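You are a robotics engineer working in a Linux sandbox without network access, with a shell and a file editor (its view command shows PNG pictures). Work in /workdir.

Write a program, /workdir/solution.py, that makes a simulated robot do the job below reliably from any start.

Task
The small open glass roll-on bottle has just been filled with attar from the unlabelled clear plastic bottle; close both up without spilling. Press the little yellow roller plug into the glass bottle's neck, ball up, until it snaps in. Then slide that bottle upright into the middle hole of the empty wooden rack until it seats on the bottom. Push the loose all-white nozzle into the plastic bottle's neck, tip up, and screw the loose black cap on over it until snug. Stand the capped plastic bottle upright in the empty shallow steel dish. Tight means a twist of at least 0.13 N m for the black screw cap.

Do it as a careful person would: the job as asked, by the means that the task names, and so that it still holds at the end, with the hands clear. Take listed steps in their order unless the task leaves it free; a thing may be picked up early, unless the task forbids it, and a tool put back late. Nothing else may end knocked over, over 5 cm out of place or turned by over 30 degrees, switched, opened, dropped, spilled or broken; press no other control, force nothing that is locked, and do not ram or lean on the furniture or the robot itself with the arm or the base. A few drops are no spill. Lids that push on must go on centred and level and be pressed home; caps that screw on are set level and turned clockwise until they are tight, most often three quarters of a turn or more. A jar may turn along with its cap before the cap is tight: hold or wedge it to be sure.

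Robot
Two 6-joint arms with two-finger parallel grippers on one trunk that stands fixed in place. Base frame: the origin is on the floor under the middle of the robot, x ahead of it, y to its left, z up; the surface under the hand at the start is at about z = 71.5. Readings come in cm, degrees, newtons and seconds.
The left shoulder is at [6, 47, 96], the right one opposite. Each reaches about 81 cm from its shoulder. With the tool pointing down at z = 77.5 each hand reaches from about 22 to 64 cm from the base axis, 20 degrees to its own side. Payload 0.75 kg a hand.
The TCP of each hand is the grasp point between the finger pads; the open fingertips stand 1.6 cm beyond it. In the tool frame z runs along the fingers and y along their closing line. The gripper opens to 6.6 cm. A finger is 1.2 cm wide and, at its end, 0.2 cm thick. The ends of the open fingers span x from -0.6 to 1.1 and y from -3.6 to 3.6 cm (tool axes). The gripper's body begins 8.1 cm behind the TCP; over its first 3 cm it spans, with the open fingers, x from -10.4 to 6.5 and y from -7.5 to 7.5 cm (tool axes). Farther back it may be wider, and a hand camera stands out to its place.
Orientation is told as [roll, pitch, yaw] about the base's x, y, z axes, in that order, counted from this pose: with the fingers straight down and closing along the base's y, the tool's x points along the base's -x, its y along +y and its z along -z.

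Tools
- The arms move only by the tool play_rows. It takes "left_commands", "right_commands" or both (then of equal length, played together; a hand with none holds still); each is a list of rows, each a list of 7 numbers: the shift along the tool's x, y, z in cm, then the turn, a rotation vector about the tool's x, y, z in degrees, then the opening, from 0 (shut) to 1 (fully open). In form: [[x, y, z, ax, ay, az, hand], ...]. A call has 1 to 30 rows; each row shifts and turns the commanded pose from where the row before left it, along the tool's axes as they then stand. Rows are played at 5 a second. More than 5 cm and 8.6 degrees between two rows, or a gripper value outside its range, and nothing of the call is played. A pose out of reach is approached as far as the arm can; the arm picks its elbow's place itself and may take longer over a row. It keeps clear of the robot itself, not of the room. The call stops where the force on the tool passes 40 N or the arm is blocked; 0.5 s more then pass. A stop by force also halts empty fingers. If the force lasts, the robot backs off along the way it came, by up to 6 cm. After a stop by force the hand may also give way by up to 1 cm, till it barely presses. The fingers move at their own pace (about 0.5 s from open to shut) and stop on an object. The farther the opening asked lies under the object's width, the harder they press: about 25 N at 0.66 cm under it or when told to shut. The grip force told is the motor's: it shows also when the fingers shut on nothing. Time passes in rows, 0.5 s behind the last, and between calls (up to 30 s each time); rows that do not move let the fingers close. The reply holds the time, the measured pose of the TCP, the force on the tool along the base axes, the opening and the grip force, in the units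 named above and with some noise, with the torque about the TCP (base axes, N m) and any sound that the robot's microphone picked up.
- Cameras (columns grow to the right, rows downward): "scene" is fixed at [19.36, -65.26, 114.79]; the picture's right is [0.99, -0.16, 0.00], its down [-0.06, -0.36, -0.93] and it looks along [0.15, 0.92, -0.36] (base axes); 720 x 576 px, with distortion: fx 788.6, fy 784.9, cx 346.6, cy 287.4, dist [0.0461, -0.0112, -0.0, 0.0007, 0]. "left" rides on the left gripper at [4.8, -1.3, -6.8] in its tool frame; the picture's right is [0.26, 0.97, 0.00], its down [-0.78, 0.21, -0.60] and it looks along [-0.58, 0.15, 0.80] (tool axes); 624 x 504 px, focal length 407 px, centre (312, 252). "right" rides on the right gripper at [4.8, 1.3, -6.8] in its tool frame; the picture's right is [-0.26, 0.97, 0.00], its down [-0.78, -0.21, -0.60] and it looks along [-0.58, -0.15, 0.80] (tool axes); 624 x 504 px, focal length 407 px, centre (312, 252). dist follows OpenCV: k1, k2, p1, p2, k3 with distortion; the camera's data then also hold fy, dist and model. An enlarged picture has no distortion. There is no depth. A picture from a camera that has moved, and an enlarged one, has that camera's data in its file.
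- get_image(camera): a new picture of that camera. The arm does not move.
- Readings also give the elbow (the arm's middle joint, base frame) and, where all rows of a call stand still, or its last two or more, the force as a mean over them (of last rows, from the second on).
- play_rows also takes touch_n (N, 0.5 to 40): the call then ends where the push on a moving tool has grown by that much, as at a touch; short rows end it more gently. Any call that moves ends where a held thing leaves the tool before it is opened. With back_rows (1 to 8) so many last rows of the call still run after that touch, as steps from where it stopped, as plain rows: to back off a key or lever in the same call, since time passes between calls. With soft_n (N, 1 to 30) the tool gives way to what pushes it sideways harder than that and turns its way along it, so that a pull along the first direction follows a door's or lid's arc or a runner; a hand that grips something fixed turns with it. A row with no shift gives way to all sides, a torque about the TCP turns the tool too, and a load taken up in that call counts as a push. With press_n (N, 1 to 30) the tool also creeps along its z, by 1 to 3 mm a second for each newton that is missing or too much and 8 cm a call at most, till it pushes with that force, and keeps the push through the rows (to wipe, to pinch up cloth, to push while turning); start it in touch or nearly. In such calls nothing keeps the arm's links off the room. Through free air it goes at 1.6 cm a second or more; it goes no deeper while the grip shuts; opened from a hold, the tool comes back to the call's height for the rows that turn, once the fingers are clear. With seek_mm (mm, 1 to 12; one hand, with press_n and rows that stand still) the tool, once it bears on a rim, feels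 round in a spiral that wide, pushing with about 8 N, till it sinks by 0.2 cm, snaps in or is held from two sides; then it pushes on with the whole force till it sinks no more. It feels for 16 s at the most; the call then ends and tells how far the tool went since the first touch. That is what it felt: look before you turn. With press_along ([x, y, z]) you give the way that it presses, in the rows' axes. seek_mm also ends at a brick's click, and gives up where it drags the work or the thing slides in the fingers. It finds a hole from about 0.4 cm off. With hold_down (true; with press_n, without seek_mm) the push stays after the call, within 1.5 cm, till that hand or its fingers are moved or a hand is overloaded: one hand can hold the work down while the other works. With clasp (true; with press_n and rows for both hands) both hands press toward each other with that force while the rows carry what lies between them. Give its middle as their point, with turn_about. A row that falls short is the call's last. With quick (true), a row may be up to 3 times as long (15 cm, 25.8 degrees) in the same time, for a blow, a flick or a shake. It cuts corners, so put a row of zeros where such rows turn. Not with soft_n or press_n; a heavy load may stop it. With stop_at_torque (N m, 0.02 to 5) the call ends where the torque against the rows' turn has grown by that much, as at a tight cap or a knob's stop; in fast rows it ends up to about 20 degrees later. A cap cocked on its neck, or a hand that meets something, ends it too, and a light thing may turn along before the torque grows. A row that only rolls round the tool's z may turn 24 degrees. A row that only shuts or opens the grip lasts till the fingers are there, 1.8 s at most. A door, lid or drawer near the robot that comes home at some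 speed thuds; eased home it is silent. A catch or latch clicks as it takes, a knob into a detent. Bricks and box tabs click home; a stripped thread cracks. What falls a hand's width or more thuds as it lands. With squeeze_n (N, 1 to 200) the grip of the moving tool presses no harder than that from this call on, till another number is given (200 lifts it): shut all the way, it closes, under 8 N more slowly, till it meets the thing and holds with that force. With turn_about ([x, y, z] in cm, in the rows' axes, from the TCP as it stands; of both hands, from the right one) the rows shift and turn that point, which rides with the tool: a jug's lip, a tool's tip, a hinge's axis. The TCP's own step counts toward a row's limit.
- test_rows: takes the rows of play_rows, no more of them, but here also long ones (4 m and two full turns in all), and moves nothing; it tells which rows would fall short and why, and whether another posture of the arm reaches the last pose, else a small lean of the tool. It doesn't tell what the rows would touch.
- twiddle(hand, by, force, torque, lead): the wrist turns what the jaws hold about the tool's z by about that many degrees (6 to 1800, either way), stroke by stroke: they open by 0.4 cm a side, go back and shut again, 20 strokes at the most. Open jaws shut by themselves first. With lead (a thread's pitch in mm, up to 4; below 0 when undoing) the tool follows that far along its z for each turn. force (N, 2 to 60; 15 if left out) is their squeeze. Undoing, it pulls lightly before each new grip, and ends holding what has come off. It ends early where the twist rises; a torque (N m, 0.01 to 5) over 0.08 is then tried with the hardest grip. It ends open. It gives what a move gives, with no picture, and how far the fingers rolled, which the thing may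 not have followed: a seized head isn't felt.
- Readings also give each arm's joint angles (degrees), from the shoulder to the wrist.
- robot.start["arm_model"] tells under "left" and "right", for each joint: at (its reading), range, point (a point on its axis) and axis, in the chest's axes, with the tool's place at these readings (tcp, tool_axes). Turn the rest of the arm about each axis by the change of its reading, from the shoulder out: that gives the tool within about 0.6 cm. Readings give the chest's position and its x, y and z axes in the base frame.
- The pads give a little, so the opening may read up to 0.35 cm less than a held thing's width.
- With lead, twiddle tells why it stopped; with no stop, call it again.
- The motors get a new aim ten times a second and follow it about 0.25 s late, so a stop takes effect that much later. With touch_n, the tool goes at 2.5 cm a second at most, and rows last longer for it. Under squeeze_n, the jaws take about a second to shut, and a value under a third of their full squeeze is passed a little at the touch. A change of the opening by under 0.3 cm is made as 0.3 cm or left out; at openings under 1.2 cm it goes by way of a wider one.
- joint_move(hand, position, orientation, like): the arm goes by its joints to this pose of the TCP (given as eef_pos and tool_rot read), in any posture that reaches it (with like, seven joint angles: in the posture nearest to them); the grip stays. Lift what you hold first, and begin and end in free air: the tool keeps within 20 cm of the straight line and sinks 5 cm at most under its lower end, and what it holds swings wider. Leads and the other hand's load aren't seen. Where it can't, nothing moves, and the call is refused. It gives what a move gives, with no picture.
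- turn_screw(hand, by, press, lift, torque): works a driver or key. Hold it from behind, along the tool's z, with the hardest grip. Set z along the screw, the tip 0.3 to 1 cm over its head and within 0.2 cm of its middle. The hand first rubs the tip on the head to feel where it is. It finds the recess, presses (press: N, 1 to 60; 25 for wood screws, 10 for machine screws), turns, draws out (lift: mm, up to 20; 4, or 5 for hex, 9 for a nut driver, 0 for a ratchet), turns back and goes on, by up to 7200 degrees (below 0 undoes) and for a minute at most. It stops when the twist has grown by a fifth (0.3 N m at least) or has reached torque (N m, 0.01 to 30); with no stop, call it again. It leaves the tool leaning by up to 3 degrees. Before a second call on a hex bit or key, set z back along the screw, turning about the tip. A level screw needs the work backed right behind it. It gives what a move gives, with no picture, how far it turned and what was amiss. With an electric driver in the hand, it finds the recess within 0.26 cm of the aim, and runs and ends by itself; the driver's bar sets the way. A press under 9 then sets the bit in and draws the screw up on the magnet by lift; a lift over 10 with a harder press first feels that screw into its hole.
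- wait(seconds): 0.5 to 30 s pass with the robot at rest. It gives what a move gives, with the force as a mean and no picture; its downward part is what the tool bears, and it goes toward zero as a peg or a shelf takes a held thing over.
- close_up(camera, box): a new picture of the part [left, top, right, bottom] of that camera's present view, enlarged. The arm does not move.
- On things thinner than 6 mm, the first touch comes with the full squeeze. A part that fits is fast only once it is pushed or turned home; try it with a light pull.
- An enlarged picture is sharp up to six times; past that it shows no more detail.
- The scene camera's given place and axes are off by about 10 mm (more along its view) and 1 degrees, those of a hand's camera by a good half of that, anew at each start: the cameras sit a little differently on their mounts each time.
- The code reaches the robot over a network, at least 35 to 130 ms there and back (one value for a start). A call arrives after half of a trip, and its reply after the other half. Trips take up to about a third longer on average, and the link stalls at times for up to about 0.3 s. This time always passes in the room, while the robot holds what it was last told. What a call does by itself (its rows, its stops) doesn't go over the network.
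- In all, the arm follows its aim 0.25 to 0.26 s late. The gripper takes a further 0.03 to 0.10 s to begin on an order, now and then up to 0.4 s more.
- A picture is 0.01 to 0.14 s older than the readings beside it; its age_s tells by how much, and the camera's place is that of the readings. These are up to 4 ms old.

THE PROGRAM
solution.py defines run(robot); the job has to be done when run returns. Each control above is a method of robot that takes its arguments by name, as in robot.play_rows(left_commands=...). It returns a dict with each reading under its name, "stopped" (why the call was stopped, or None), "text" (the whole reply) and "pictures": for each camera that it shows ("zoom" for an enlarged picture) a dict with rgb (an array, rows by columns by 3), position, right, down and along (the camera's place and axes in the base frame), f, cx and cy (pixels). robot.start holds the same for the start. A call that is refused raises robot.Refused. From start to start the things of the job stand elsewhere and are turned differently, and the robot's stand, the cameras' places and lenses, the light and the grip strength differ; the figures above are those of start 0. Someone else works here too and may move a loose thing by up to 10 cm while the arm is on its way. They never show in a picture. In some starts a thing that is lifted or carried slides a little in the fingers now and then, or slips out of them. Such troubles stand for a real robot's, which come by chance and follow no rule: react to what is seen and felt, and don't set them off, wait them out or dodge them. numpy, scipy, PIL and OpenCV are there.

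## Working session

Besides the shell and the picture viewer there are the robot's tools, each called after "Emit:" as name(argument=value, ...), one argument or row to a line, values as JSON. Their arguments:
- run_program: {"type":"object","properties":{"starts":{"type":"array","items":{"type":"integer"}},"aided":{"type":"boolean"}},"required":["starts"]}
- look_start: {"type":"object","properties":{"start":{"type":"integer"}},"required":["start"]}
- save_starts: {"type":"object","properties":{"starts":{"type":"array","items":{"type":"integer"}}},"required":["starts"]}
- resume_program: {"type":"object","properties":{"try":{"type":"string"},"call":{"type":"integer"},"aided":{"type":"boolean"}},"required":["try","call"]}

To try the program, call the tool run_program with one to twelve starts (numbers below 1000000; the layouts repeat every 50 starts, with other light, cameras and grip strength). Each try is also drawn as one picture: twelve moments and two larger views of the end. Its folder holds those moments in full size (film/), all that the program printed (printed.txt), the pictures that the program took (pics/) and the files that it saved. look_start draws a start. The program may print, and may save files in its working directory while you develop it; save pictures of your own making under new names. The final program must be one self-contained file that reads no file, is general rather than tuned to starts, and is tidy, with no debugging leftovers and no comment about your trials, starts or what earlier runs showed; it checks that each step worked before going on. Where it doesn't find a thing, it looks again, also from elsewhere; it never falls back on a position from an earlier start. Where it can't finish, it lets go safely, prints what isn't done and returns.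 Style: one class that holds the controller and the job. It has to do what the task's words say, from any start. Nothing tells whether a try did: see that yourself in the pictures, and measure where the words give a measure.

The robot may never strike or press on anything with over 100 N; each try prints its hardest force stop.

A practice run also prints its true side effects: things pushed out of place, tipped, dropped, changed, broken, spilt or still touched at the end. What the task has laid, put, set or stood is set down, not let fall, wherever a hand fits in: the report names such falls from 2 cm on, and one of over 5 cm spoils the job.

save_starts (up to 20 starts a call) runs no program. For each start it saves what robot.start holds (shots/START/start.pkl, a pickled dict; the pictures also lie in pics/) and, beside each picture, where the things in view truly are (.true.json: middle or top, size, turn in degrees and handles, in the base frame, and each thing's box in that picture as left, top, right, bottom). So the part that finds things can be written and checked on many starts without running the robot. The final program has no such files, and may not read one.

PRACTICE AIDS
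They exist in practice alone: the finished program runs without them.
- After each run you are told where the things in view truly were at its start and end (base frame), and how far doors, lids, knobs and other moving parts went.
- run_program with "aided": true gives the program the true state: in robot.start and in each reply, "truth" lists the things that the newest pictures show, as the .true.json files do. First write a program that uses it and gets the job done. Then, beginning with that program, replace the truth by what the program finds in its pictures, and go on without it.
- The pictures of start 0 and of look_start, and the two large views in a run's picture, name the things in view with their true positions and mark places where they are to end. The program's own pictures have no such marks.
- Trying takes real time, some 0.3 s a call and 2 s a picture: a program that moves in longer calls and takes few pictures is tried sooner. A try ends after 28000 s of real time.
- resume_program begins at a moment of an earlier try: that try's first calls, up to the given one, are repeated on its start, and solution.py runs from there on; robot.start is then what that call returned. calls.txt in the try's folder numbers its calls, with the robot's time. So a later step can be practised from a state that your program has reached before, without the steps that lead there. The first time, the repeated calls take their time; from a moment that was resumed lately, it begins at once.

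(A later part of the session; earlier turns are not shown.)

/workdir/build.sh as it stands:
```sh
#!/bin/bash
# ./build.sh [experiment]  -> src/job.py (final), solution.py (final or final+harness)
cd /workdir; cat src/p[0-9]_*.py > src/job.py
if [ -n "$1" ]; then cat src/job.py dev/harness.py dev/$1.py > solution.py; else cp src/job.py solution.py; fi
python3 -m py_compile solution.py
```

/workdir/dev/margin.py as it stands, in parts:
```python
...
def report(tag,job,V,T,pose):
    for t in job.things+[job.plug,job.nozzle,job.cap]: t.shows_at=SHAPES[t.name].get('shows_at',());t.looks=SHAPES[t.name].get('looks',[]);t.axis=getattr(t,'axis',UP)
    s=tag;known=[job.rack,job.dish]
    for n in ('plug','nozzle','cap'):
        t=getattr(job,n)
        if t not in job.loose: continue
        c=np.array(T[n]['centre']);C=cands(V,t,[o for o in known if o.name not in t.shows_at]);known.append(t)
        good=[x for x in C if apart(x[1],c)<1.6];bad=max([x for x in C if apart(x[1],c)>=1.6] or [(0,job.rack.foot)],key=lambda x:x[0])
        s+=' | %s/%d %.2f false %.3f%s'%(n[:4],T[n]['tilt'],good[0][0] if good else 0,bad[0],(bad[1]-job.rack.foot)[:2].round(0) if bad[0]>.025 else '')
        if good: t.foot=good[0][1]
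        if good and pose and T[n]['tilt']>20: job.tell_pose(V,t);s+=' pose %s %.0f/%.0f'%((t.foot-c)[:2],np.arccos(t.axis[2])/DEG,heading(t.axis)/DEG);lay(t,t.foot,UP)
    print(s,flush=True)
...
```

```bash
cd /workdir/dev; sed -e "s/for n in ('plug','nozzle','cap'):/for n in ('plastic','glass'):/; s/known=\[job.rack,job.dish\]/known=[t for t in (job.rack,job.dish,job.plug,job.nozzle,job.cap) if t in job.things]/" margin.py > margin2.py; timeout 570 python3 margin2.py first 055 056 057 | cut -c1-120
```

```text
055_start356 | plas/0 0.50 false 0.013 | glas/0 0.27 false 0.011
055_start357 | plas/0 0.36 false 0.029[ -7. -24.] | glas/0 0.30 false 0.008
055_start358 | plas/0 0.55 false 0.020 | glas/0 0.28 false 0.014
055_start360 | plas/0 0.56 false 0.018 | glas/0 0.41 false 0.008
055_start361 | plas/0 0.65 false 0.021 | glas/0 0.45 false 0.016
055_start362 | plas/0 0.51 false 0.026[ -7. -25.] | glas/0 0.33 false 0.013
055_start363 | plas/0 0.50 false 0.016 | glas/0 0.30 false 0.016
055_start389 | plas/0 0.57 false 0.018 | glas/0 0.16 false 0.009
055_start392 | plas/0 0.52 false 0.029[ -7. -25.] | glas/0 0.33 false 0.019
055_start396 | plas/0 0.46 false 0.033[  3. -41.] | glas/0 0.14 false 0.010
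056_start369 | plas/0 0.54 false 0.022 | glas/0 0.37 false 0.013
056_start371 | plas/0 0.48 false 0.019 | glas/0 0.42 false 0.015
056_start372 | plas/0 0.56 false 0.023 | glas/0 0.20 false 0.008
056_start373 | plas/0 0.58 false 0.028[ -7. -24.] | glas/0 0.43 false 0.014
056_start375 | plas/0 0.65 false 0.020 | glas/0 0.31 false 0.016
056_start377 | plas/0 0.48 false 0.020 | glas/0 0.28 false 0.008
056_start379 | plas/0 0.62 false 0.029[ -6. -20.] | glas/0 0.45 false 0.009
056_start380 | plas/0 0.59 false 0.022 | glas/0 0.38 false 0.013
056_start381 | plas/0 0.44 false 0.022 | glas/0 0.23 false 0.020
056_start384 | plas/0 0.56 false 0.041[  1. -42.] | glas/0 0.42 false 0.016
056_start386 | plas/0 0.50 false 0.017 | glas/0 0.37 false 0.014
056_start387 | plas/0 0.60 false 0.020 | glas/0 0.24 false 0.006
057_start401 | plas/0 0.49 false 0.025 | glas/0 0.32 false 0.025
057_start402 | plas/0 0.54 false 0.019 | glas/0 0.40 false 0.010
057_start405 | plas/0 0.16 false 0.011 | glas/0 0.41 false 0.014
057_start407 | plas/0 0.43 false 0.027[ -6. -24.] | glas/0 0.31 false 0.012
057_start410 | plas/0 0.57 false 0.021 | glas/0 0.43 false 0.017
057_start413 | plas/0 0.51 false 0.011 | glas/0 0.32 false 0.025[17.  7.]
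057_start438 | plas/0 0.60 false 0.027[ -7. -24.] | glas/0 0.31 false 0.031[23.  4.]
057_start440 | plas/0 0.58 false 0.030[ -5. -25.] | glas/0 0.42 false 0.008
057_start443 | plas/0 0.54 false 0.014 | glas/0 0.34 false 0.011
057_start444 | plas/0 0.51 false 0.020 | glas/0 0.47 false 0.011
057_start448 | plas/0 0.47 false 0.026[ -4. -21.] | glas/0 0.38 false 0.010
057_start449 | plas/0 0.46 false 0.055[  3. -42.] | glas/0 0.44 false 0.019
```

```bash
cd /workdir; ./build.sh; cp solution.py dev/final_v3.py; awk 'length>120' solution.py | wc -l; grep -c "truth\|pickle\|open(" solution.py
```

```text
0
0
```

Emit:
run_program(
  starts=[1252,1256,1260,1269,1272,1275,1279,1281,1284,1287,1288,1290],
)

```text
start 1252: the program ran to its end; ended at 516 s after 399 calls; force stops 0; side effects: none; picture: runs/081_start1252/film.png
truly, at the start (base frame, cm): roller plug middle [38.0, 11.0, 72.3], turned -90.0 degrees; roll-on bottle middle [31.4, 4.3, 74.8], turned -174.0 degrees; third rack hole top [48.0, 11.0, 72.3], turned -90.0 degrees; plain plastic bottle middle [28.3, -2.3, 76.1], turned 171.0 degrees; steel drip dish middle [44.1, -6.0, 72.4], turned 89.0 degrees; black screw cap middle [33.0, -11.0, 72.8], turned -90.0 degrees; white nozzle middle [33.0, 15.0, 72.6], turned -90.0 degrees; felt pen middle [51.4, 26.1, 71.9], turned 8.0 degrees; bottle rack middle [48.0, 11.0, 73.0], turned -90.0 degrees; syringe plunger middle [58.4, 25.3, 72.4], slid to -0.0 (shut 0.0, open 5.8); syringe middle [58.6, 27.2, 72.4], turned -96.0 degrees; gold cap middle [50.0, 50.2, 73.0], turned -90.0 degrees; tester card middle [53.0, -14.0, 71.5], turned -95.0 degrees
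truly, at the end (base frame, cm): roller plug middle [47.9, 11.1, 78.9], turned -173.0 degrees; roll-on bottle middle [47.9, 11.1, 75.6], turned 114.0 degrees; third rack hole top [48.0, 11.1, 72.3], turned -90.0 degrees; plain plastic bottle middle [43.9, -6.1, 76.5], turned -52.0 degrees; steel drip dish middle [44.1, -6.0, 72.4], turned 89.0 degrees; tester card middle [31.0, -50.0, 71.5], turned -90.0 degrees; sponge middle [56.0, -39.5, 72.8]; small glass beaker middle [54.0, -28.0, 74.4], turned -90.0 degrees; felt pen middle [51.4, 26.1, 71.9], turned 8.0 degrees; kitchen scale middle [58.5, -55.5, 72.4], turned -90.0 degrees; black screw cap middle [43.9, -6.1, 81.2], turned 80.0 degrees; syringe middle [58.6, 27.2, 72.4], turned -96.0 degrees; syringe plunger middle [58.4, 25.3, 72.4], slid to -0.0 (shut 0.0, open 5.8); tester card middle [53.0, -14.0, 71.5], turned -95.0 degrees; bottle rack middle [48.0, 11.1, 73.0], turned -90.0 degrees
truly, parts that move: syringe plunger slides from 0 (shut) to 58 (open) mm: -0 at the start, -0 to -0 on the way, -0 at the end; kitchen scale tare button slides from 0 (shut) to 2 (open) mm: -0 at the start, -0 to -0 on the way, -0 at the end

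start 1256: the program ran to its end; ended at 646 s after 536 calls; force stops 0; side effects: none; picture: runs/081_start1256/film.png
truly, at the start (base frame, cm): roller plug middle [38.0, 16.0, 72.3], turned -90.0 degrees; roll-on bottle middle [41.3, 7.1, 74.8], turned 119.0 degrees; third rack hole top [48.0, 16.0, 72.3], turned -90.0 degrees; plain plastic bottle middle [31.4, -12.8, 76.1], turned 71.0 degrees; steel drip dish middle [44.5, -1.0, 72.4], turned -90.0 degrees; black screw cap middle [33.0, -6.0, 72.8], turned -90.0 degrees; white nozzle middle [33.0, 20.0, 72.6], turned -90.0 degrees; tester card middle [53.0, -9.0, 71.5], turned -95.0 degrees; small glass beaker middle [54.0, -23.0, 74.4], turned -90.0 degrees; bottle rack middle [48.0, 16.0, 73.0], turned -90.0 degrees; small steel funnel middle [64.0, -18.5, 73.5], turned -90.0 degrees; felt pen middle [51.4, 31.1, 71.9], turned 8.0 degrees; sponge middle [56.0, -34.5, 72.8]
truly, at the end (base frame, cm): roller plug middle [47.8, 16.1, 78.9], turned -68.0 degrees; roll-on bottle middle [47.8, 16.1, 75.6], turned 146.0 degrees; third rack hole top [47.9, 16.0, 72.3], turned -90.0 degrees; plain plastic bottle middle [44.6, -1.0, 76.5], turned -64.0 degrees; steel drip dish middle [44.5, -1.0, 72.4], turned -90.0 degrees; tester card middle [31.0, -45.0, 71.5], turned -90.0 degrees; kitchen scale tare button middle [49.9, -56.0, 73.4], slid to -0.0 (shut 0.0, open 0.2); gold cap middle [50.0, 55.2, 73.0], turned -90.0 degrees; sponge middle [56.0, -34.5, 72.8]; felt pen middle [51.4, 31.1, 71.9], turned 8.0 degrees; gold cap middle [51.0, 58.1, 73.0], turned -90.0 degrees; gold cap middle [52.5, 56.0, 73.0], turned -90.0 degrees; small glass beaker middle [54.0, -23.0, 74.4],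 turned -90.0 degrees; steel cap dish middle [52.5, 56.0, 72.3], turned -90.0 degrees; gold cap middle [55.0, 55.2, 73.0], turned -90.0 degrees; kitchen scale middle [58.5, -50.5, 72.4], turned -90.0 degrees
truly, parts that move: syringe plunger slides from 0 (shut) to 58 (open) mm: -0 at the start, -0 to -0 on the way, -0 at the end; kitchen scale tare button slides from 0 (shut) to 2 (open) mm: -0 at the start, -0 to -0 on the way, -0 at the end
Trouble: the plastic bottle slipped from the fingers.

start 1260: the program ran to its end; ended at 527 s after 441 calls; force stops 0; side effects: none; picture: runs/081_start1260/film.png
truly, at the start (base frame, cm): roller plug middle [38.0, 16.0, 72.3], turned -90.0 degrees; roll-on bottle middle [33.2, 14.2, 74.8], turned 151.0 degrees; third rack hole top [48.0, 16.0, 72.3], turned -90.0 degrees; plain plastic bottle middle [26.3, -7.6, 76.1], turned 53.0 degrees; steel drip dish middle [44.5, -1.0, 72.4], turned -90.0 degrees; black screw cap middle [33.0, -6.0, 72.8], turned -90.0 degrees; tester card middle [53.0, -9.0, 71.5], turned -95.0 degrees; white nozzle middle [33.0, 20.0, 72.6], turned -90.0 degrees; small glass beaker middle [54.0, -23.0, 74.4], turned -90.0 degrees; bottle rack middle [48.0, 16.0, 73.0], turned -90.0 degrees; felt pen middle [51.4, 31.1, 71.9], turned 8.0 degrees; syringe plunger middle [58.4, 30.3, 72.4], slid to -0.0 (shut 0.0, open 5.8); syringe middle [58.6, 32.2, 72.4], turned -96.0 degrees; small steel funnel middle [64.0, -18.5, 73.5], turned -90.0 degrees; sponge middle [56.0, -34.5, 72.8]; tester card middle [31.0, -45.0, 71.5], turned -90.0 degrees
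truly, at the end (base frame, cm): roller plug middle [48.1, 16.0, 78.9], turned 59.0 degrees; roll-on bottle middle [48.1, 16.0, 75.6], turned -168.0 degrees; third rack hole top [48.0, 16.0, 72.3], turned -90.0 degrees; plain plastic bottle middle [44.3, -1.4, 76.5], turned -82.0 degrees; steel drip dish middle [44.5, -1.0, 72.4], turned -90.0 degrees; tester card middle [31.0, -45.0, 71.5], turned -90.0 degrees; kitchen scale tare button middle [49.9, -56.0, 73.4], slid to -0.0 (shut 0.0, open 0.2); felt pen middle [51.4, 31.1, 71.9], turned 8.0 degrees; sponge middle [56.0, -34.5, 72.8]; small glass beaker middle [54.0, -23.0, 74.4], turned -90.0 degrees; kitchen scale middle [58.5, -50.5, 72.4], turned -90.0 degrees; syringe middle [58.6, 32.2, 72.4], turned -96.0 degrees; bottle rack middle [48.0, 16.0, 73.0], turned -90.0 degrees; syringe plunger middle [58.4, 30.3, 72.4], slid to -0.0 (shut 0.0, open 5.8)
truly, parts that move: syringe plunger slides from 0 (shut) to 58 (open) mm: -0 at the start, -0 to -0 on the way, -0 at the end; atomiser button slides from 0 (shut) to 6 (open) mm: -0 at the start, -0 to -0 on the way, -0 at the end; kitchen scale tare button slides from 0 (shut) to 2 (open) mm: -0 at the start, -0 to -0 on the way, -0 at the end

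start 1269: the program ran to its end; ended at 520 s after 425 calls; force stops 0; side effects: none; picture: runs/081_start1269/film.png
truly, at the start (base frame, cm): roller plug middle [38.0, 6.0, 72.3], turned -90.0 degrees; roll-on bottle middle [31.9, 4.8, 74.8], turned 9.0 degrees; third rack hole top [48.0, 6.0, 72.3], turned -90.0 degrees; plain plastic bottle middle [25.5, -16.0, 76.1], turned -158.0 degrees; steel drip dish middle [43.6, -19.6, 72.4], turned -165.0 degrees; black screw cap middle [33.0, -16.0, 72.8], turned -90.0 degrees; white nozzle middle [33.0, 10.0, 72.6], turned -90.0 degrees; tester card middle [53.0, -19.0, 71.5], turned -95.0 degrees; bottle rack middle [48.0, 6.0, 73.0], turned -90.0 degrees; small glass beaker middle [54.0, -33.0, 74.4], turned -90.0 degrees; felt pen middle [51.4, 21.1, 71.9], turned 8.0 degrees; small steel funnel middle [64.0, -28.5, 73.5], turned -90.0 degrees; syringe plunger middle [58.4, 20.3, 72.4], slid to -0.0 (shut 0.0, open 5.8); syringe middle [58.6, 22.2, 72.4], turned -96.0 degrees; sponge middle [56.0, -44.5, 72.8]; atomiser button middle [74.0, -34.0, 81.3], slid to -0.0 (shut 0.0, open 0.6)
truly, at the end (base frame, cm): roller plug middle [48.0, 6.1, 78.9], turned -78.0 degrees; roll-on bottle middle [48.0, 6.1, 75.6], turned 36.0 degrees; third rack hole top [48.0, 6.0, 72.3], turned -90.0 degrees; plain plastic bottle middle [43.4, -19.7, 76.5], turned 69.0 degrees; steel drip dish middle [43.6, -19.6, 72.4], turned -165.0 degrees; tester card middle [31.0, -55.0, 71.5], turned -90.0 degrees; black screw cap middle [43.4, -19.7, 81.2], turned 166.0 degrees; small glass beaker middle [54.0, -33.0, 74.4], turned -90.0 degrees; sponge middle [56.0, -44.5, 72.8]; felt pen middle [51.4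, 21.1, 71.9], turned 8.0 degrees; tester card middle [53.0, -19.0, 71.5], turned -95.0 degrees; kitchen scale middle [58.5, -60.5, 72.4], turned -90.0 degrees
truly, parts that move: syringe plunger slides from 0 (shut) to 58 (open) mm: -0 at the start, -0 to -0 on the way, -0 at the end; atomiser button slides from 0 (shut) to 6 (open) mm: -0 at the start, -0 to -0 on the way, -0 at the end; kitchen scale tare button slides from 0 (shut) to 2 (open) mm: -0 at the start, -0 to -0 on the way, -0 at the end

start 1272: the program ran to its end; ended at 486 s after 385 calls; force stops 0; side effects: none; picture: runs/081_start1272/film.png
truly, at the start (base frame, cm): roller plug middle [38.0, 11.0, 72.3], turned -90.0 degrees; roll-on bottle middle [25.8, 18.0, 74.8], turned -100.0 degrees; third rack hole top [48.0, 11.0, 72.3], turned -90.0 degrees; plain plastic bottle middle [30.8, 1.6, 76.1], turned 118.0 degrees; steel drip dish middle [44.5, -6.0, 72.4], turned -90.0 degrees; black screw cap middle [33.0, -11.0, 72.8], turned -90.0 degrees; white nozzle middle [33.0, 15.0, 72.6], turned -90.0 degrees; bottle rack middle [48.0, 11.0, 73.0], turned -90.0 degrees; tester card middle [53.0, -14.0, 71.5], turned -95.0 degrees; felt pen middle [51.4, 26.1, 71.9], turned 8.0 degrees; small glass beaker middle [54.0, -28.0, 74.4], turned -90.0 degrees; syringe plunger middle [58.4, 25.3, 72.4], slid to -0.0 (shut 0.0, open 5.8); syringe middle [58.6, 27.2, 72.4], turned -96.0 degrees; small steel funnel middle [64.0, -23.5, 73.5], turned -90.0 degrees
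truly, at the end (base frame, cm): roller plug middle [48.0, 11.1, 78.9], turned -43.0 degrees; roll-on bottle middle [48.0, 11.1, 75.6], turned -127.0 degrees; third rack hole top [48.0, 11.1, 72.3], turned -90.0 degrees; plain plastic bottle middle [44.4, -6.2, 76.5], turned -34.0 degrees; steel drip dish middle [44.5, -6.0, 72.4], turned -90.0 degrees; tester card middle [31.0, -50.0, 71.5], turned -90.0 degrees; gold cap middle [50.0, 50.2, 73.0], turned -90.0 degrees; gold cap middle [51.0, 53.1, 73.0], turned -90.0 degrees; gold cap middle [52.5, 51.0, 73.0], turned -90.0 degrees; steel cap dish middle [52.5, 51.0, 72.3], turned -90.0 degrees; gold cap middle [55.0, 50.2, 73.0], turned -90.0 degrees; gold cap middle [54.0, 53.1, 73.0], turned -90.0 degrees; sponge middle [56.0, -39.5, 72.8]; kitchen scale tare button middle [49.9, -61.0, 73.4], slid to -0.0 (shut 0.0, open 0.2); felt pen middle [51.4, 26.1, 71.9], turned 8.0 degrees; kitchen scale middle [58.5, -55.5, 72.4], turned -90.0 degrees
truly, parts that move: syringe plunger slides from 0 (shut) to 58 (open) mm: -0 at the start, -0 to -0 on the way, -0 at the end; kitchen scale tare button slides from 0 (shut) to 2 (open) mm: -0 at the start, -0 to -0 on the way, -0 at the end

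start 1275: the program ran to its end; ended at 503 s after 431 calls; force stops 0; side effects: none; picture: runs/081_start1275/film.png
truly, at the start (base frame, cm): roller plug middle [38.0, 16.0, 72.3], turned -90.0 degrees; roll-on bottle middle [27.8, 12.5, 74.8], turned -55.0 degrees; third rack hole top [48.0, 16.0, 72.3], turned -90.0 degrees; plain plastic bottle middle [27.2, 5.6, 76.1], turned 61.0 degrees; steel drip dish middle [44.5, -1.0, 72.4], turned -90.0 degrees; black screw cap middle [33.0, -6.0, 72.8], turned -90.0 degrees; tester card middle [53.0, -9.0, 71.5], turned -95.0 degrees; bottle rack middle [48.0, 16.0, 73.0], turned -90.0 degrees; white nozzle middle [33.0, 20.0, 72.6], turned -90.0 degrees; small glass beaker middle [54.0, -23.0, 74.4], turned -90.0 degrees; felt pen middle [51.4, 31.1, 71.9], turned 8.0 degrees; small steel funnel middle [64.0, -18.5, 73.5], turned -90.0 degrees; syringe plunger middle [58.4, 30.4, 72.4], slid to -0.0 (shut 0.0, open 5.8); syringe middle [58.5, 32.2, 72.4], turned -96.0 degrees
truly, at the end (base frame, cm): roller plug middle [47.9, 16.1, 78.9], turned -53.0 degrees; roll-on bottle middle [47.9, 16.1, 75.6], turned -4.0 degrees; third rack hole top [48.0, 16.0, 72.3], turned -90.0 degrees; plain plastic bottle middle [44.4, -1.5, 76.5], turned -95.0 degrees; steel drip dish middle [44.5, -1.0, 72.4], turned -90.0 degrees; tester card middle [31.0, -45.0, 71.5], turned -90.0 degrees; kitchen scale tare button middle [49.9, -56.0, 73.4], slid to -0.0 (shut 0.0, open 0.2); felt pen middle [51.4, 31.1, 71.9], turned 8.0 degrees; sponge middle [56.0, -34.5, 72.8]; small glass beaker middle [54.0, -23.0, 74.4], turned -90.0 degrees; kitchen scale middle [58.5, -50.5, 72.4], turned -90.0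 degrees; syringe middle [58.5, 32.2, 72.4], turned -96.0 degrees; bottle rack middle [48.0, 16.0, 73.0], turned -90.0 degrees; syringe plunger middle [58.4, 30.4, 72.4], slid to -0.0 (shut 0.0, open 5.8)
truly, parts that move: syringe plunger slides from 0 (shut) to 58 (open) mm: -0 at the start, -0 to -0 on the way, -0 at the end; kitchen scale tare button slides from 0 (shut) to 2 (open) mm: -0 at the start, -0 to -0 on the way, -0 at the end

start 1279: the program ran to its end; ended at 547 s after 450 calls; force stops 0; side effects: none; picture: runs/081_start1279/film.png
truly, at the start (base frame, cm): roller plug middle [38.0, 11.0, 72.3], turned -90.0 degrees; roll-on bottle middle [36.9, 17.5, 74.8], turned 126.0 degrees; third rack hole top [48.0, 11.0, 72.3], turned -90.0 degrees; plain plastic bottle middle [35.7, 6.2, 76.1], turned -112.0 degrees; steel drip dish middle [43.8, -10.7, 72.4], turned -176.0 degrees; black screw cap middle [33.0, -11.0, 72.8], turned -90.0 degrees; white nozzle middle [33.0, 15.0, 72.6], turned -90.0 degrees; bottle rack middle [48.0, 11.0, 73.0], turned -90.0 degrees; felt pen middle [51.4, 26.1, 71.9], turned 8.0 degrees; tester card middle [53.0, -14.0, 71.5], turned -95.0 degrees; syringe plunger middle [58.4, 25.3, 72.4], slid to -0.0 (shut 0.0, open 5.8); syringe middle [58.6, 27.2, 72.4], turned -96.0 degrees; small glass beaker middle [54.0, -28.0, 74.4], turned -90.0 degrees; small steel funnel middle [64.0, -23.5, 73.5], turned -90.0 degrees; gold cap middle [55.0, 50.2, 73.0], turned -90.0 degrees; steel cap dish middle [52.5, 51.0, 72.3], turned -90.0 degrees
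truly, at the end (base frame, cm): roller plug middle [47.9, 11.0, 78.9], turned 13.0 degrees; roll-on bottle middle [47.9, 11.0, 75.6], turned 130.0 degrees; third rack hole top [47.9, 11.0, 72.3], turned -90.0 degrees; plain plastic bottle middle [43.8, -10.8, 76.5], turned 101.0 degrees; steel drip dish middle [43.8, -10.7, 72.4], turned -176.0 degrees; tester card middle [31.0, -50.0, 71.5], turned -90.0 degrees; sponge middle [56.0, -39.5, 72.8]; small glass beaker middle [54.0, -28.0, 74.4], turned -90.0 degrees; black screw cap middle [43.8, -10.8, 81.2], turned 176.0 degrees; felt pen middle [51.4, 26.1, 71.9], turned 8.0 degrees; kitchen scale middle [58.5, -55.5, 72.4], turned -90.0 degrees; syringe middle [58.6, 27.2, 72.4], turned -96.0 degrees; syringe plunger middle [58.4, 25.3, 72.4], slid to -0.0 (shut 0.0, open 5.8); tester card middle [53.0, -14.0, 71.5], turned -95.0 degrees; bottle rack middle [47.9, 11.0, 73.0], turned -90.0 degrees
truly, parts that move: syringe plunger slides from 0 (shut) to 58 (open) mm: -0 at the start, -0 to -0 on the way, -0 at the end; kitchen scale tare button slides from 0 (shut) to 2 (open) mm: -0 at the start, -0 to -0 on the way, -0 at the end

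start 1281: the program ran to its end; ended at 545 s after 436 calls; force stops 0; side effects: none; picture: runs/081_start1281/film.png
truly, at the start (base frame, cm): roller plug middle [43.0, 16.0, 72.3], turned -90.0 degrees; roll-on bottle middle [33.7, 19.1, 74.8], turned 176.0 degrees; third rack hole top [53.0, 16.0, 72.3], turned -90.0 degrees; plain plastic bottle middle [38.0, 2.2, 76.1], turned 170.0 degrees; steel drip dish middle [49.5, -1.0, 72.4], turned -90.0 degrees; black screw cap middle [38.0, -6.0, 72.8], turned -90.0 degrees; white nozzle middle [38.0, 20.0, 72.6], turned -90.0 degrees; felt pen middle [56.4, 31.1, 71.9], turned 8.0 degrees; tester card middle [58.0, -9.0, 71.5], turned -95.0 degrees; bottle rack middle [53.0, 16.0, 73.0], turned -90.0 degrees; syringe plunger middle [63.4, 30.4, 72.4], slid to -0.0 (shut 0.0, open 5.8); syringe middle [63.5, 32.2, 72.4], turned -96.0 degrees; small glass beaker middle [59.0, -23.0, 74.4], turned -90.0 degrees; gold cap middle [55.0, 55.2, 73.0], turned -90.0 degrees; gold cap middle [57.5, 56.0, 73.0], turned -90.0 degrees; gold cap middle [56.0, 58.1, 73.0], turned -90.0 degrees
truly, at the end (base frame, cm): roller plug middle [52.8, 16.1, 78.9], turned -82.0 degrees; roll-on bottle middle [52.8, 16.1, 75.6], turned -175.0 degrees; third rack hole top [52.8, 16.2, 72.3], turned -90.0 degrees; plain plastic bottle middle [49.5, -1.2, 76.5], turned 137.0 degrees; steel drip dish middle [49.5, -1.0, 72.4], turned -90.0 degrees; tester card middle [36.0, -45.0, 71.5], turned -90.0 degrees; kitchen scale tare button middle [54.9, -56.0, 73.4], slid to -0.0 (shut 0.0, open 0.2); felt pen middle [56.4, 31.1, 71.9], turned 8.0 degrees; sponge middle [61.0, -34.5, 72.8]; small glass beaker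 middle [59.0, -23.0, 74.4], turned -90.0 degrees; kitchen scale middle [63.5, -50.5, 72.4], turned -90.0 degrees; bottle rack middle [52.8, 16.2, 73.0], turned -90.0 degrees
truly, parts that move: syringe plunger slides from 0 (shut) to 58 (open) mm: -0 at the start, -0 to -0 on the way, -0 at the end; kitchen scale tare button slides from 0 (shut) to 2 (open) mm: -0 at the start, -0 to -0 on the way, -0 at the end

start 1284: the program ran to its end; ended at 521 s after 438 calls; force stops 0; side effects: none; picture: runs/081_start1284/film.png
truly, at the start (base frame, cm): roller plug middle [38.0, 16.0, 72.3], turned -90.0 degrees; roll-on bottle middle [31.2, 3.2, 74.8], turned -96.0 degrees; third rack hole top [48.0, 16.0, 72.3], turned -90.0 degrees; plain plastic bottle middle [23.4, 4.0, 76.1], turned 51.0 degrees; steel drip dish middle [44.5, -1.0, 72.4], turned -90.0 degrees; black screw cap middle [33.0, -6.0, 72.8], turned -90.0 degrees; felt pen middle [51.4, 31.1, 71.9], turned 8.0 degrees; syringe middle [58.6, 32.2, 72.4], turned -96.0 degrees; syringe plunger middle [58.4, 30.3, 72.4], slid to -0.0 (shut 0.0, open 5.8); bottle rack middle [48.0, 16.0, 73.0], turned -90.0 degrees; tester card middle [53.0, -9.0, 71.5], turned -95.0 degrees; white nozzle middle [33.0, 20.0, 72.6], turned -90.0 degrees; gold cap middle [50.0, 55.2, 73.0], turned -90.0 degrees; small glass beaker middle [54.0, -23.0, 74.4], turned -90.0 degrees; gold cap middle [52.5, 56.0, 73.0], turned -90.0 degrees; gold cap middle [55.0, 55.2, 73.0], turned -90.0 degrees
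truly, at the end (base frame, cm): roller plug middle [48.0, 16.0, 78.9], turned -68.0 degrees; roll-on bottle middle [48.0, 16.0, 75.6], turned -57.0 degrees; third rack hole top [48.0, 16.0, 72.3], turned -90.0 degrees; plain plastic bottle middle [44.4, -1.1, 76.5], turned -5.0 degrees; steel drip dish middle [44.5, -1.0, 72.4], turned -90.0 degrees; tester card middle [31.0, -45.0, 71.5], turned -90.0 degrees; kitchen scale tare button middle [49.9, -56.0, 73.4], slid to -0.0 (shut 0.0, open 0.2); felt pen middle [51.4, 31.1, 71.9], turned 8.0 degrees; sponge middle [56.0, -34.5, 72.8]; small glass beaker middle [54.0, -23.0, 74.4], turned -90.0 degrees; kitchen scale middle [58.5, -50.5, 72.4], turned -90.0 degrees; syringe middle [58.6, 32.2, 72.4], turned -96.0 degrees; syringe plunger middle [58.4, 30.3, 72.4], slid to -0.0 (shut 0.0, open 5.8); bottle rack middle [48.0, 16.0, 73.0], turned -90.0 degrees
truly, parts that move: syringe plunger slides from 0 (shut) to 58 (open) mm: -0 at the start, -0 to -0 on the way, -0 at the end; kitchen scale tare button slides from 0 (shut) to 2 (open) mm: -0 at the start, -0 to -0 on the way, -0 at the end

start 1287: the program ran to its end; ended at 507 s after 422 calls; force stops 0; side effects: none; picture: runs/081_start1287/film.png
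truly, at the start (base frame, cm): roller plug middle [43.0, 11.0, 72.3], turned -90.0 degrees; roll-on bottle middle [28.1, 1.5, 74.8], turned 80.0 degrees; third rack hole top [53.0, 11.0, 72.3], turned -90.0 degrees; plain plastic bottle middle [35.0, 6.1, 76.1], turned -130.0 degrees; steel drip dish middle [49.5, -6.0, 72.4], turned -90.0 degrees; black screw cap middle [38.0, -11.0, 72.8], turned -90.0 degrees; white nozzle middle [38.0, 15.0, 72.6], turned -90.0 degrees; tester card middle [58.0, -14.0, 71.5], turned -95.0 degrees; bottle rack middle [53.0, 11.0, 73.0], turned -90.0 degrees; small glass beaker middle [59.0, -28.0, 74.4], turned -90.0 degrees; felt pen middle [56.4, 26.1, 71.9], turned 8.0 degrees; syringe plunger middle [63.4, 25.3, 72.4], slid to -0.0 (shut 0.0, open 5.8); syringe middle [63.6, 27.2, 72.4], turned -96.0 degrees; small steel funnel middle [69.0, -23.5, 73.5], turned -90.0 degrees; sponge middle [61.0, -39.5, 72.8]; gold cap middle [55.0, 50.2, 73.0], turned -90.0 degrees
truly, at the end (base frame, cm): roller plug middle [52.9, 11.0, 78.9], turned -145.0 degrees; roll-on bottle middle [52.9, 11.0, 75.6], turned 75.0 degrees; third rack hole top [53.0, 11.0, 72.3], turned -90.0 degrees; plain plastic bottle middle [49.5, -6.0, 76.5], turned 81.0 degrees; steel drip dish middle [49.5, -6.0, 72.4], turned -90.0 degrees; tester card middle [36.0, -50.0, 71.5], turned -90.0 degrees; kitchen scale tare button middle [54.9, -61.0, 73.4], slid to -0.0 (shut 0.0, open 0.2); felt pen middle [56.4, 26.1, 71.9], turned 8.0 degrees; sponge middle [61.0, -39.5, 72.8]; small glass beaker middle [59.0, -28.0, 74.4], turned -90.0 degrees
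truly, parts that move: syringe plunger slides from 0 (shut) to 58 (open) mm: -0 at the start, -0 to -0 on the way, -0 at the end; atomiser button slides from 0 (shut) to 6 (open) mm: -0 at the start, -0 to -0 on the way, -0 at the end; kitchen scale tare button slides from 0 (shut) to 2 (open) mm: -0 at the start, -0 to -0 on the way, -0 at the end

start 1288: the program ran to its end; ended at 503 s after 391 calls; force stops 0; side effects: none; picture: runs/081_start1288/film.png
truly, at the start (base frame, cm): roller plug middle [38.0, 16.0, 72.3], turned -90.0 degrees; roll-on bottle middle [28.2, 13.7, 74.8], turned -39.0 degrees; third rack hole top [48.0, 16.0, 72.3], turned -90.0 degrees; plain plastic bottle middle [27.5, 2.4, 76.1], turned -100.0 degrees; steel drip dish middle [44.5, -1.0, 72.4], turned -90.0 degrees; black screw cap middle [33.0, -6.0, 72.8], turned -90.0 degrees; felt pen middle [51.4, 31.1, 71.9], turned 8.0 degrees; white nozzle middle [33.0, 20.0, 72.6], turned -90.0 degrees; bottle rack middle [48.0, 16.0, 73.0], turned -90.0 degrees; syringe plunger middle [58.4, 30.3, 72.4], slid to -0.0 (shut 0.0, open 5.8); syringe middle [58.6, 32.2, 72.4], turned -96.0 degrees; tester card middle [53.0, -9.0, 71.5], turned -95.0 degrees; gold cap middle [50.0, 55.2, 73.0], turned -90.0 degrees; small glass beaker middle [54.0, -23.0, 74.4], turned -90.0 degrees; steel cap dish middle [52.5, 56.0, 72.3], turned -90.0 degrees; gold cap middle [51.0, 58.1, 73.0], turned -90.0 degrees
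truly, at the end (base frame, cm): roller plug middle [48.0, 15.9, 78.9], turned -68.0 degrees; roll-on bottle middle [48.0, 15.9, 75.6], turned -25.0 degrees; third rack hole top [48.0, 16.0, 72.3], turned -90.0 degrees; plain plastic bottle middle [44.5, -1.1, 76.5], turned 66.0 degrees; steel drip dish middle [44.5, -1.0, 72.4], turned -90.0 degrees; tester card middle [31.0, -45.0, 71.5], turned -90.0 degrees; kitchen scale tare button middle [49.9, -56.0, 73.4], slid to -0.0 (shut 0.0, open 0.2); felt pen middle [51.4, 31.1, 71.9], turned 8.0 degrees; sponge middle [56.0, -34.5, 72.8]; small glass beaker middle [54.0, -23.0, 74.4], turned -90.0 degrees; kitchen scale middle [58.5, -50.5, 72.4], turned -90.0 degrees; syringe middle [58.6, 32.2, 72.4], turned -96.0 degrees; syringe plunger middle [58.4, 30.3, 72.4], slid to -0.0 (shut 0.0, open 5.8); bottle rack middle [48.0, 16.0, 73.0], turned -90.0 degrees
truly, parts that move: syringe plunger slides from 0 (shut) to 58 (open) mm: -0 at the start, -0 to -0 on the way, -0 at the end; kitchen scale tare button slides from 0 (shut) to 2 (open) mm: -0 at the start, -0 to -0 on the way, -0 at the end

start 1290: the program ran to its end; ended at 538 s after 444 calls; force stops 0; side effects: none; picture: runs/081_start1290/film.png
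truly, at the start (base frame, cm): roller plug middle [33.0, 6.0, 72.3], turned -90.0 degrees; roll-on bottle middle [28.7, 1.4, 74.8], turned -141.0 degrees; third rack hole top [43.0, 6.0, 72.3], turned -90.0 degrees; plain plastic bottle middle [23.4, -5.4, 76.1], turned -155.0 degrees; steel drip dish middle [39.5, -11.0, 72.4], turned -90.0 degrees; black screw cap middle [28.0, -16.0, 72.8], turned -90.0 degrees; tester card middle [48.0, -19.0, 71.5], turned -95.0 degrees; small glass beaker middle [49.0, -33.0, 74.4], turned -90.0 degrees; bottle rack middle [43.0, 6.0, 73.0], turned -90.0 degrees; small steel funnel middle [59.0, -28.5, 73.5], turned -90.0 degrees; white nozzle middle [28.0, 10.0, 72.6], turned -90.0 degrees; atomiser button middle [69.0, -34.0, 81.3], slid to -0.0 (shut 0.0, open 0.6); sponge middle [51.0, -44.5, 72.8]; rose water atomiser middle [69.0, -34.0, 75.8], turned -90.0 degrees; felt pen middle [46.4, 21.1, 71.9], turned 8.0 degrees
truly, at the end (base frame, cm): roller plug middle [42.9, 5.9, 78.9], turned -142.0 degrees; roll-on bottle middle [42.9, 5.9, 75.6], turned 130.0 degrees; third rack hole top [42.9, 6.0, 72.3], turned -90.0 degrees; plain plastic bottle middle [39.5, -11.0, 76.5], turned -46.0 degrees; steel drip dish middle [39.5, -11.0, 72.4], turned -90.0 degrees; tester card middle [26.0, -55.0, 71.5], turned -90.0 degrees; small glass beaker middle [49.0, -33.0, 74.4], turned -90.0 degrees; sponge middle [51.0, -44.5, 72.8]; black screw cap middle [39.5, -11.0, 81.2], turned 174.0 degrees; kitchen scale tare button middle [44.9, -66.0, 73.4], slid to -0.0 (shut 0.0, open 0.2); felt pen middle [46.4, 21.1, 71.9], turned 8.0 degrees; tester card middle [48.0, -19.0, 71.5], turned -95.0 degrees; kitchen scale middle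 [53.5, -60.5, 72.4], turned -90.0 degrees; syringe middle [53.6, 22.2, 72.4], turned -96.0 degrees; small steel funnel middle [59.0, -28.5, 73.5], turned -90.0 degrees; syringe plunger middle [53.4, 20.4, 72.4], slid to -0.0 (shut 0.0, open 5.8)
truly, parts that move: atomiser button slides from 0 (shut) to 6 (open) mm: -0 at the start, -0 to -0 on the way, -0 at the end; kitchen scale tare button slides from 0 (shut) to 2 (open) mm: -0 at the start, -0 to -0 on the way, -0 at the end; syringe plunger slides from 0 (shut) to 58 (open) mm: -0 at the start, -0 to -0 on the way, -0 at the end
```

```bash
cd /workdir; cat dev/ends.py; python3 dev/ends.py 081; ls -la m1.png; for d in runs/081_*; do echo "$(basename $d): $(cat $d/printed.txt | tr '\n' ' ')"; done; tail -40 runs/081_start1260/calls.txt | cut -c1-160 | head -12
```

```text
# contact sheet of a batch's last moments: crop of the last film picture + the program's last look at the capped bottle
import sys,glob
from PIL import Image,ImageDraw
runs=sorted(glob.glob('/workdir/runs/%s_*'%sys.argv[1]));W,H=480,300
sheet=Image.new('RGB',(W*3,H*((len(runs)+2)//3)))
for i,d in enumerate(runs):
    im=Image.open(sorted(glob.glob(d+'/film/*.png'))[-1]).convert('RGB');w,h=im.size
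    a=im.crop((int(.58*w),int(.42*h),w,h)).resize((270,300),Image.LANCZOS)
    z=sorted(glob.glob(d+'/pics/*_zoom.png'))[-2];b=Image.open(z).convert('RGB').resize((210,170))
    x,y=W*(i%3),H*(i//3);sheet.paste(a,(x,y));sheet.paste(b,(x+270,y));ImageDraw.Draw(sheet).text((x+275,y+180),d.split('_')[-1],fill='yellow')
sheet.save('/workdir/m1.png')
-rw-r--r-- 1 agent agent 1316107 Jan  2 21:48 m1.png
081_start1252: 
081_start1256: Trouble: the plastic bottle slipped from the fingers. 
081_start1260: 
081_start1269: 
081_start1272: 
081_start1275: 
081_start1279: 
081_start1281: 
081_start1284: 
081_start1287: 
081_start1288: 
081_start1290: 
402 490.7 s play_rows
403 491.5 s play_rows
404 492.4 s play_rows
405 493.1 s play_rows
406 493.9 s play_rows
407 494.6 s play_rows
408 495.4 s play_rows
409 496.2 s play_rows
410 496.9 s play_rows
411 497.7 s play_rows
412 498.6 s play_rows
413 499.7 s wait
```

View /workdir/m1.png

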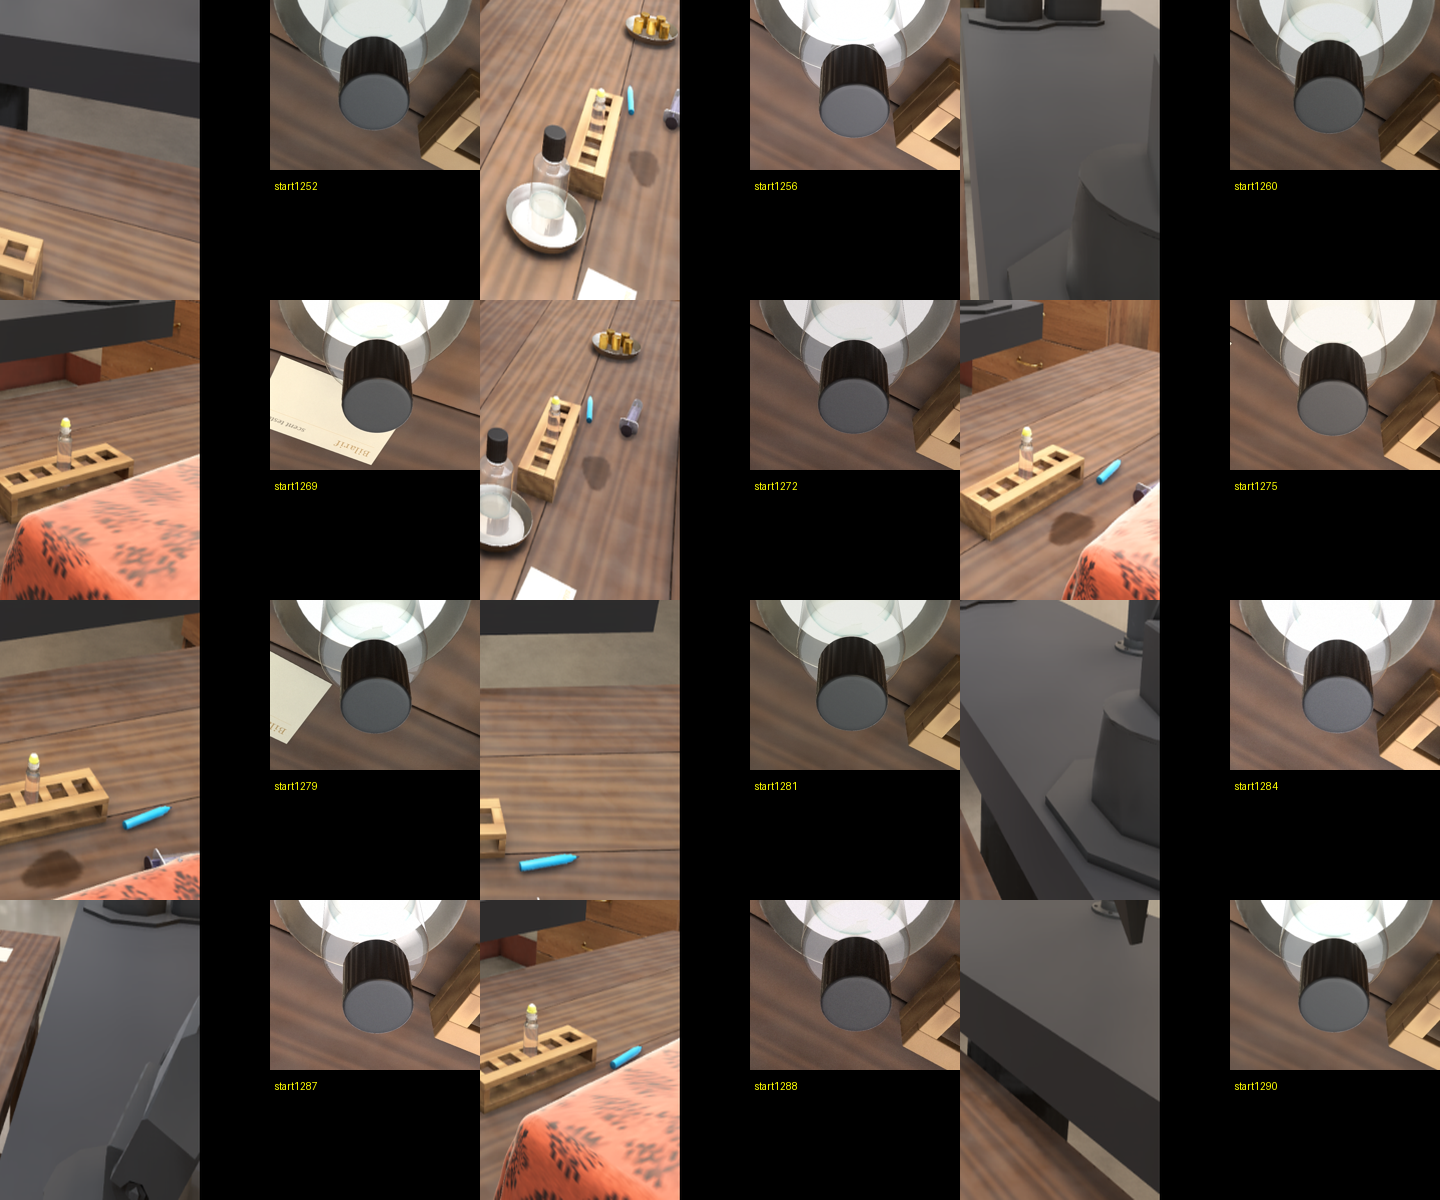

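```bash
cd /workdir; cmp solution.py dev/final_v3.py && echo same
```

```text
same
```

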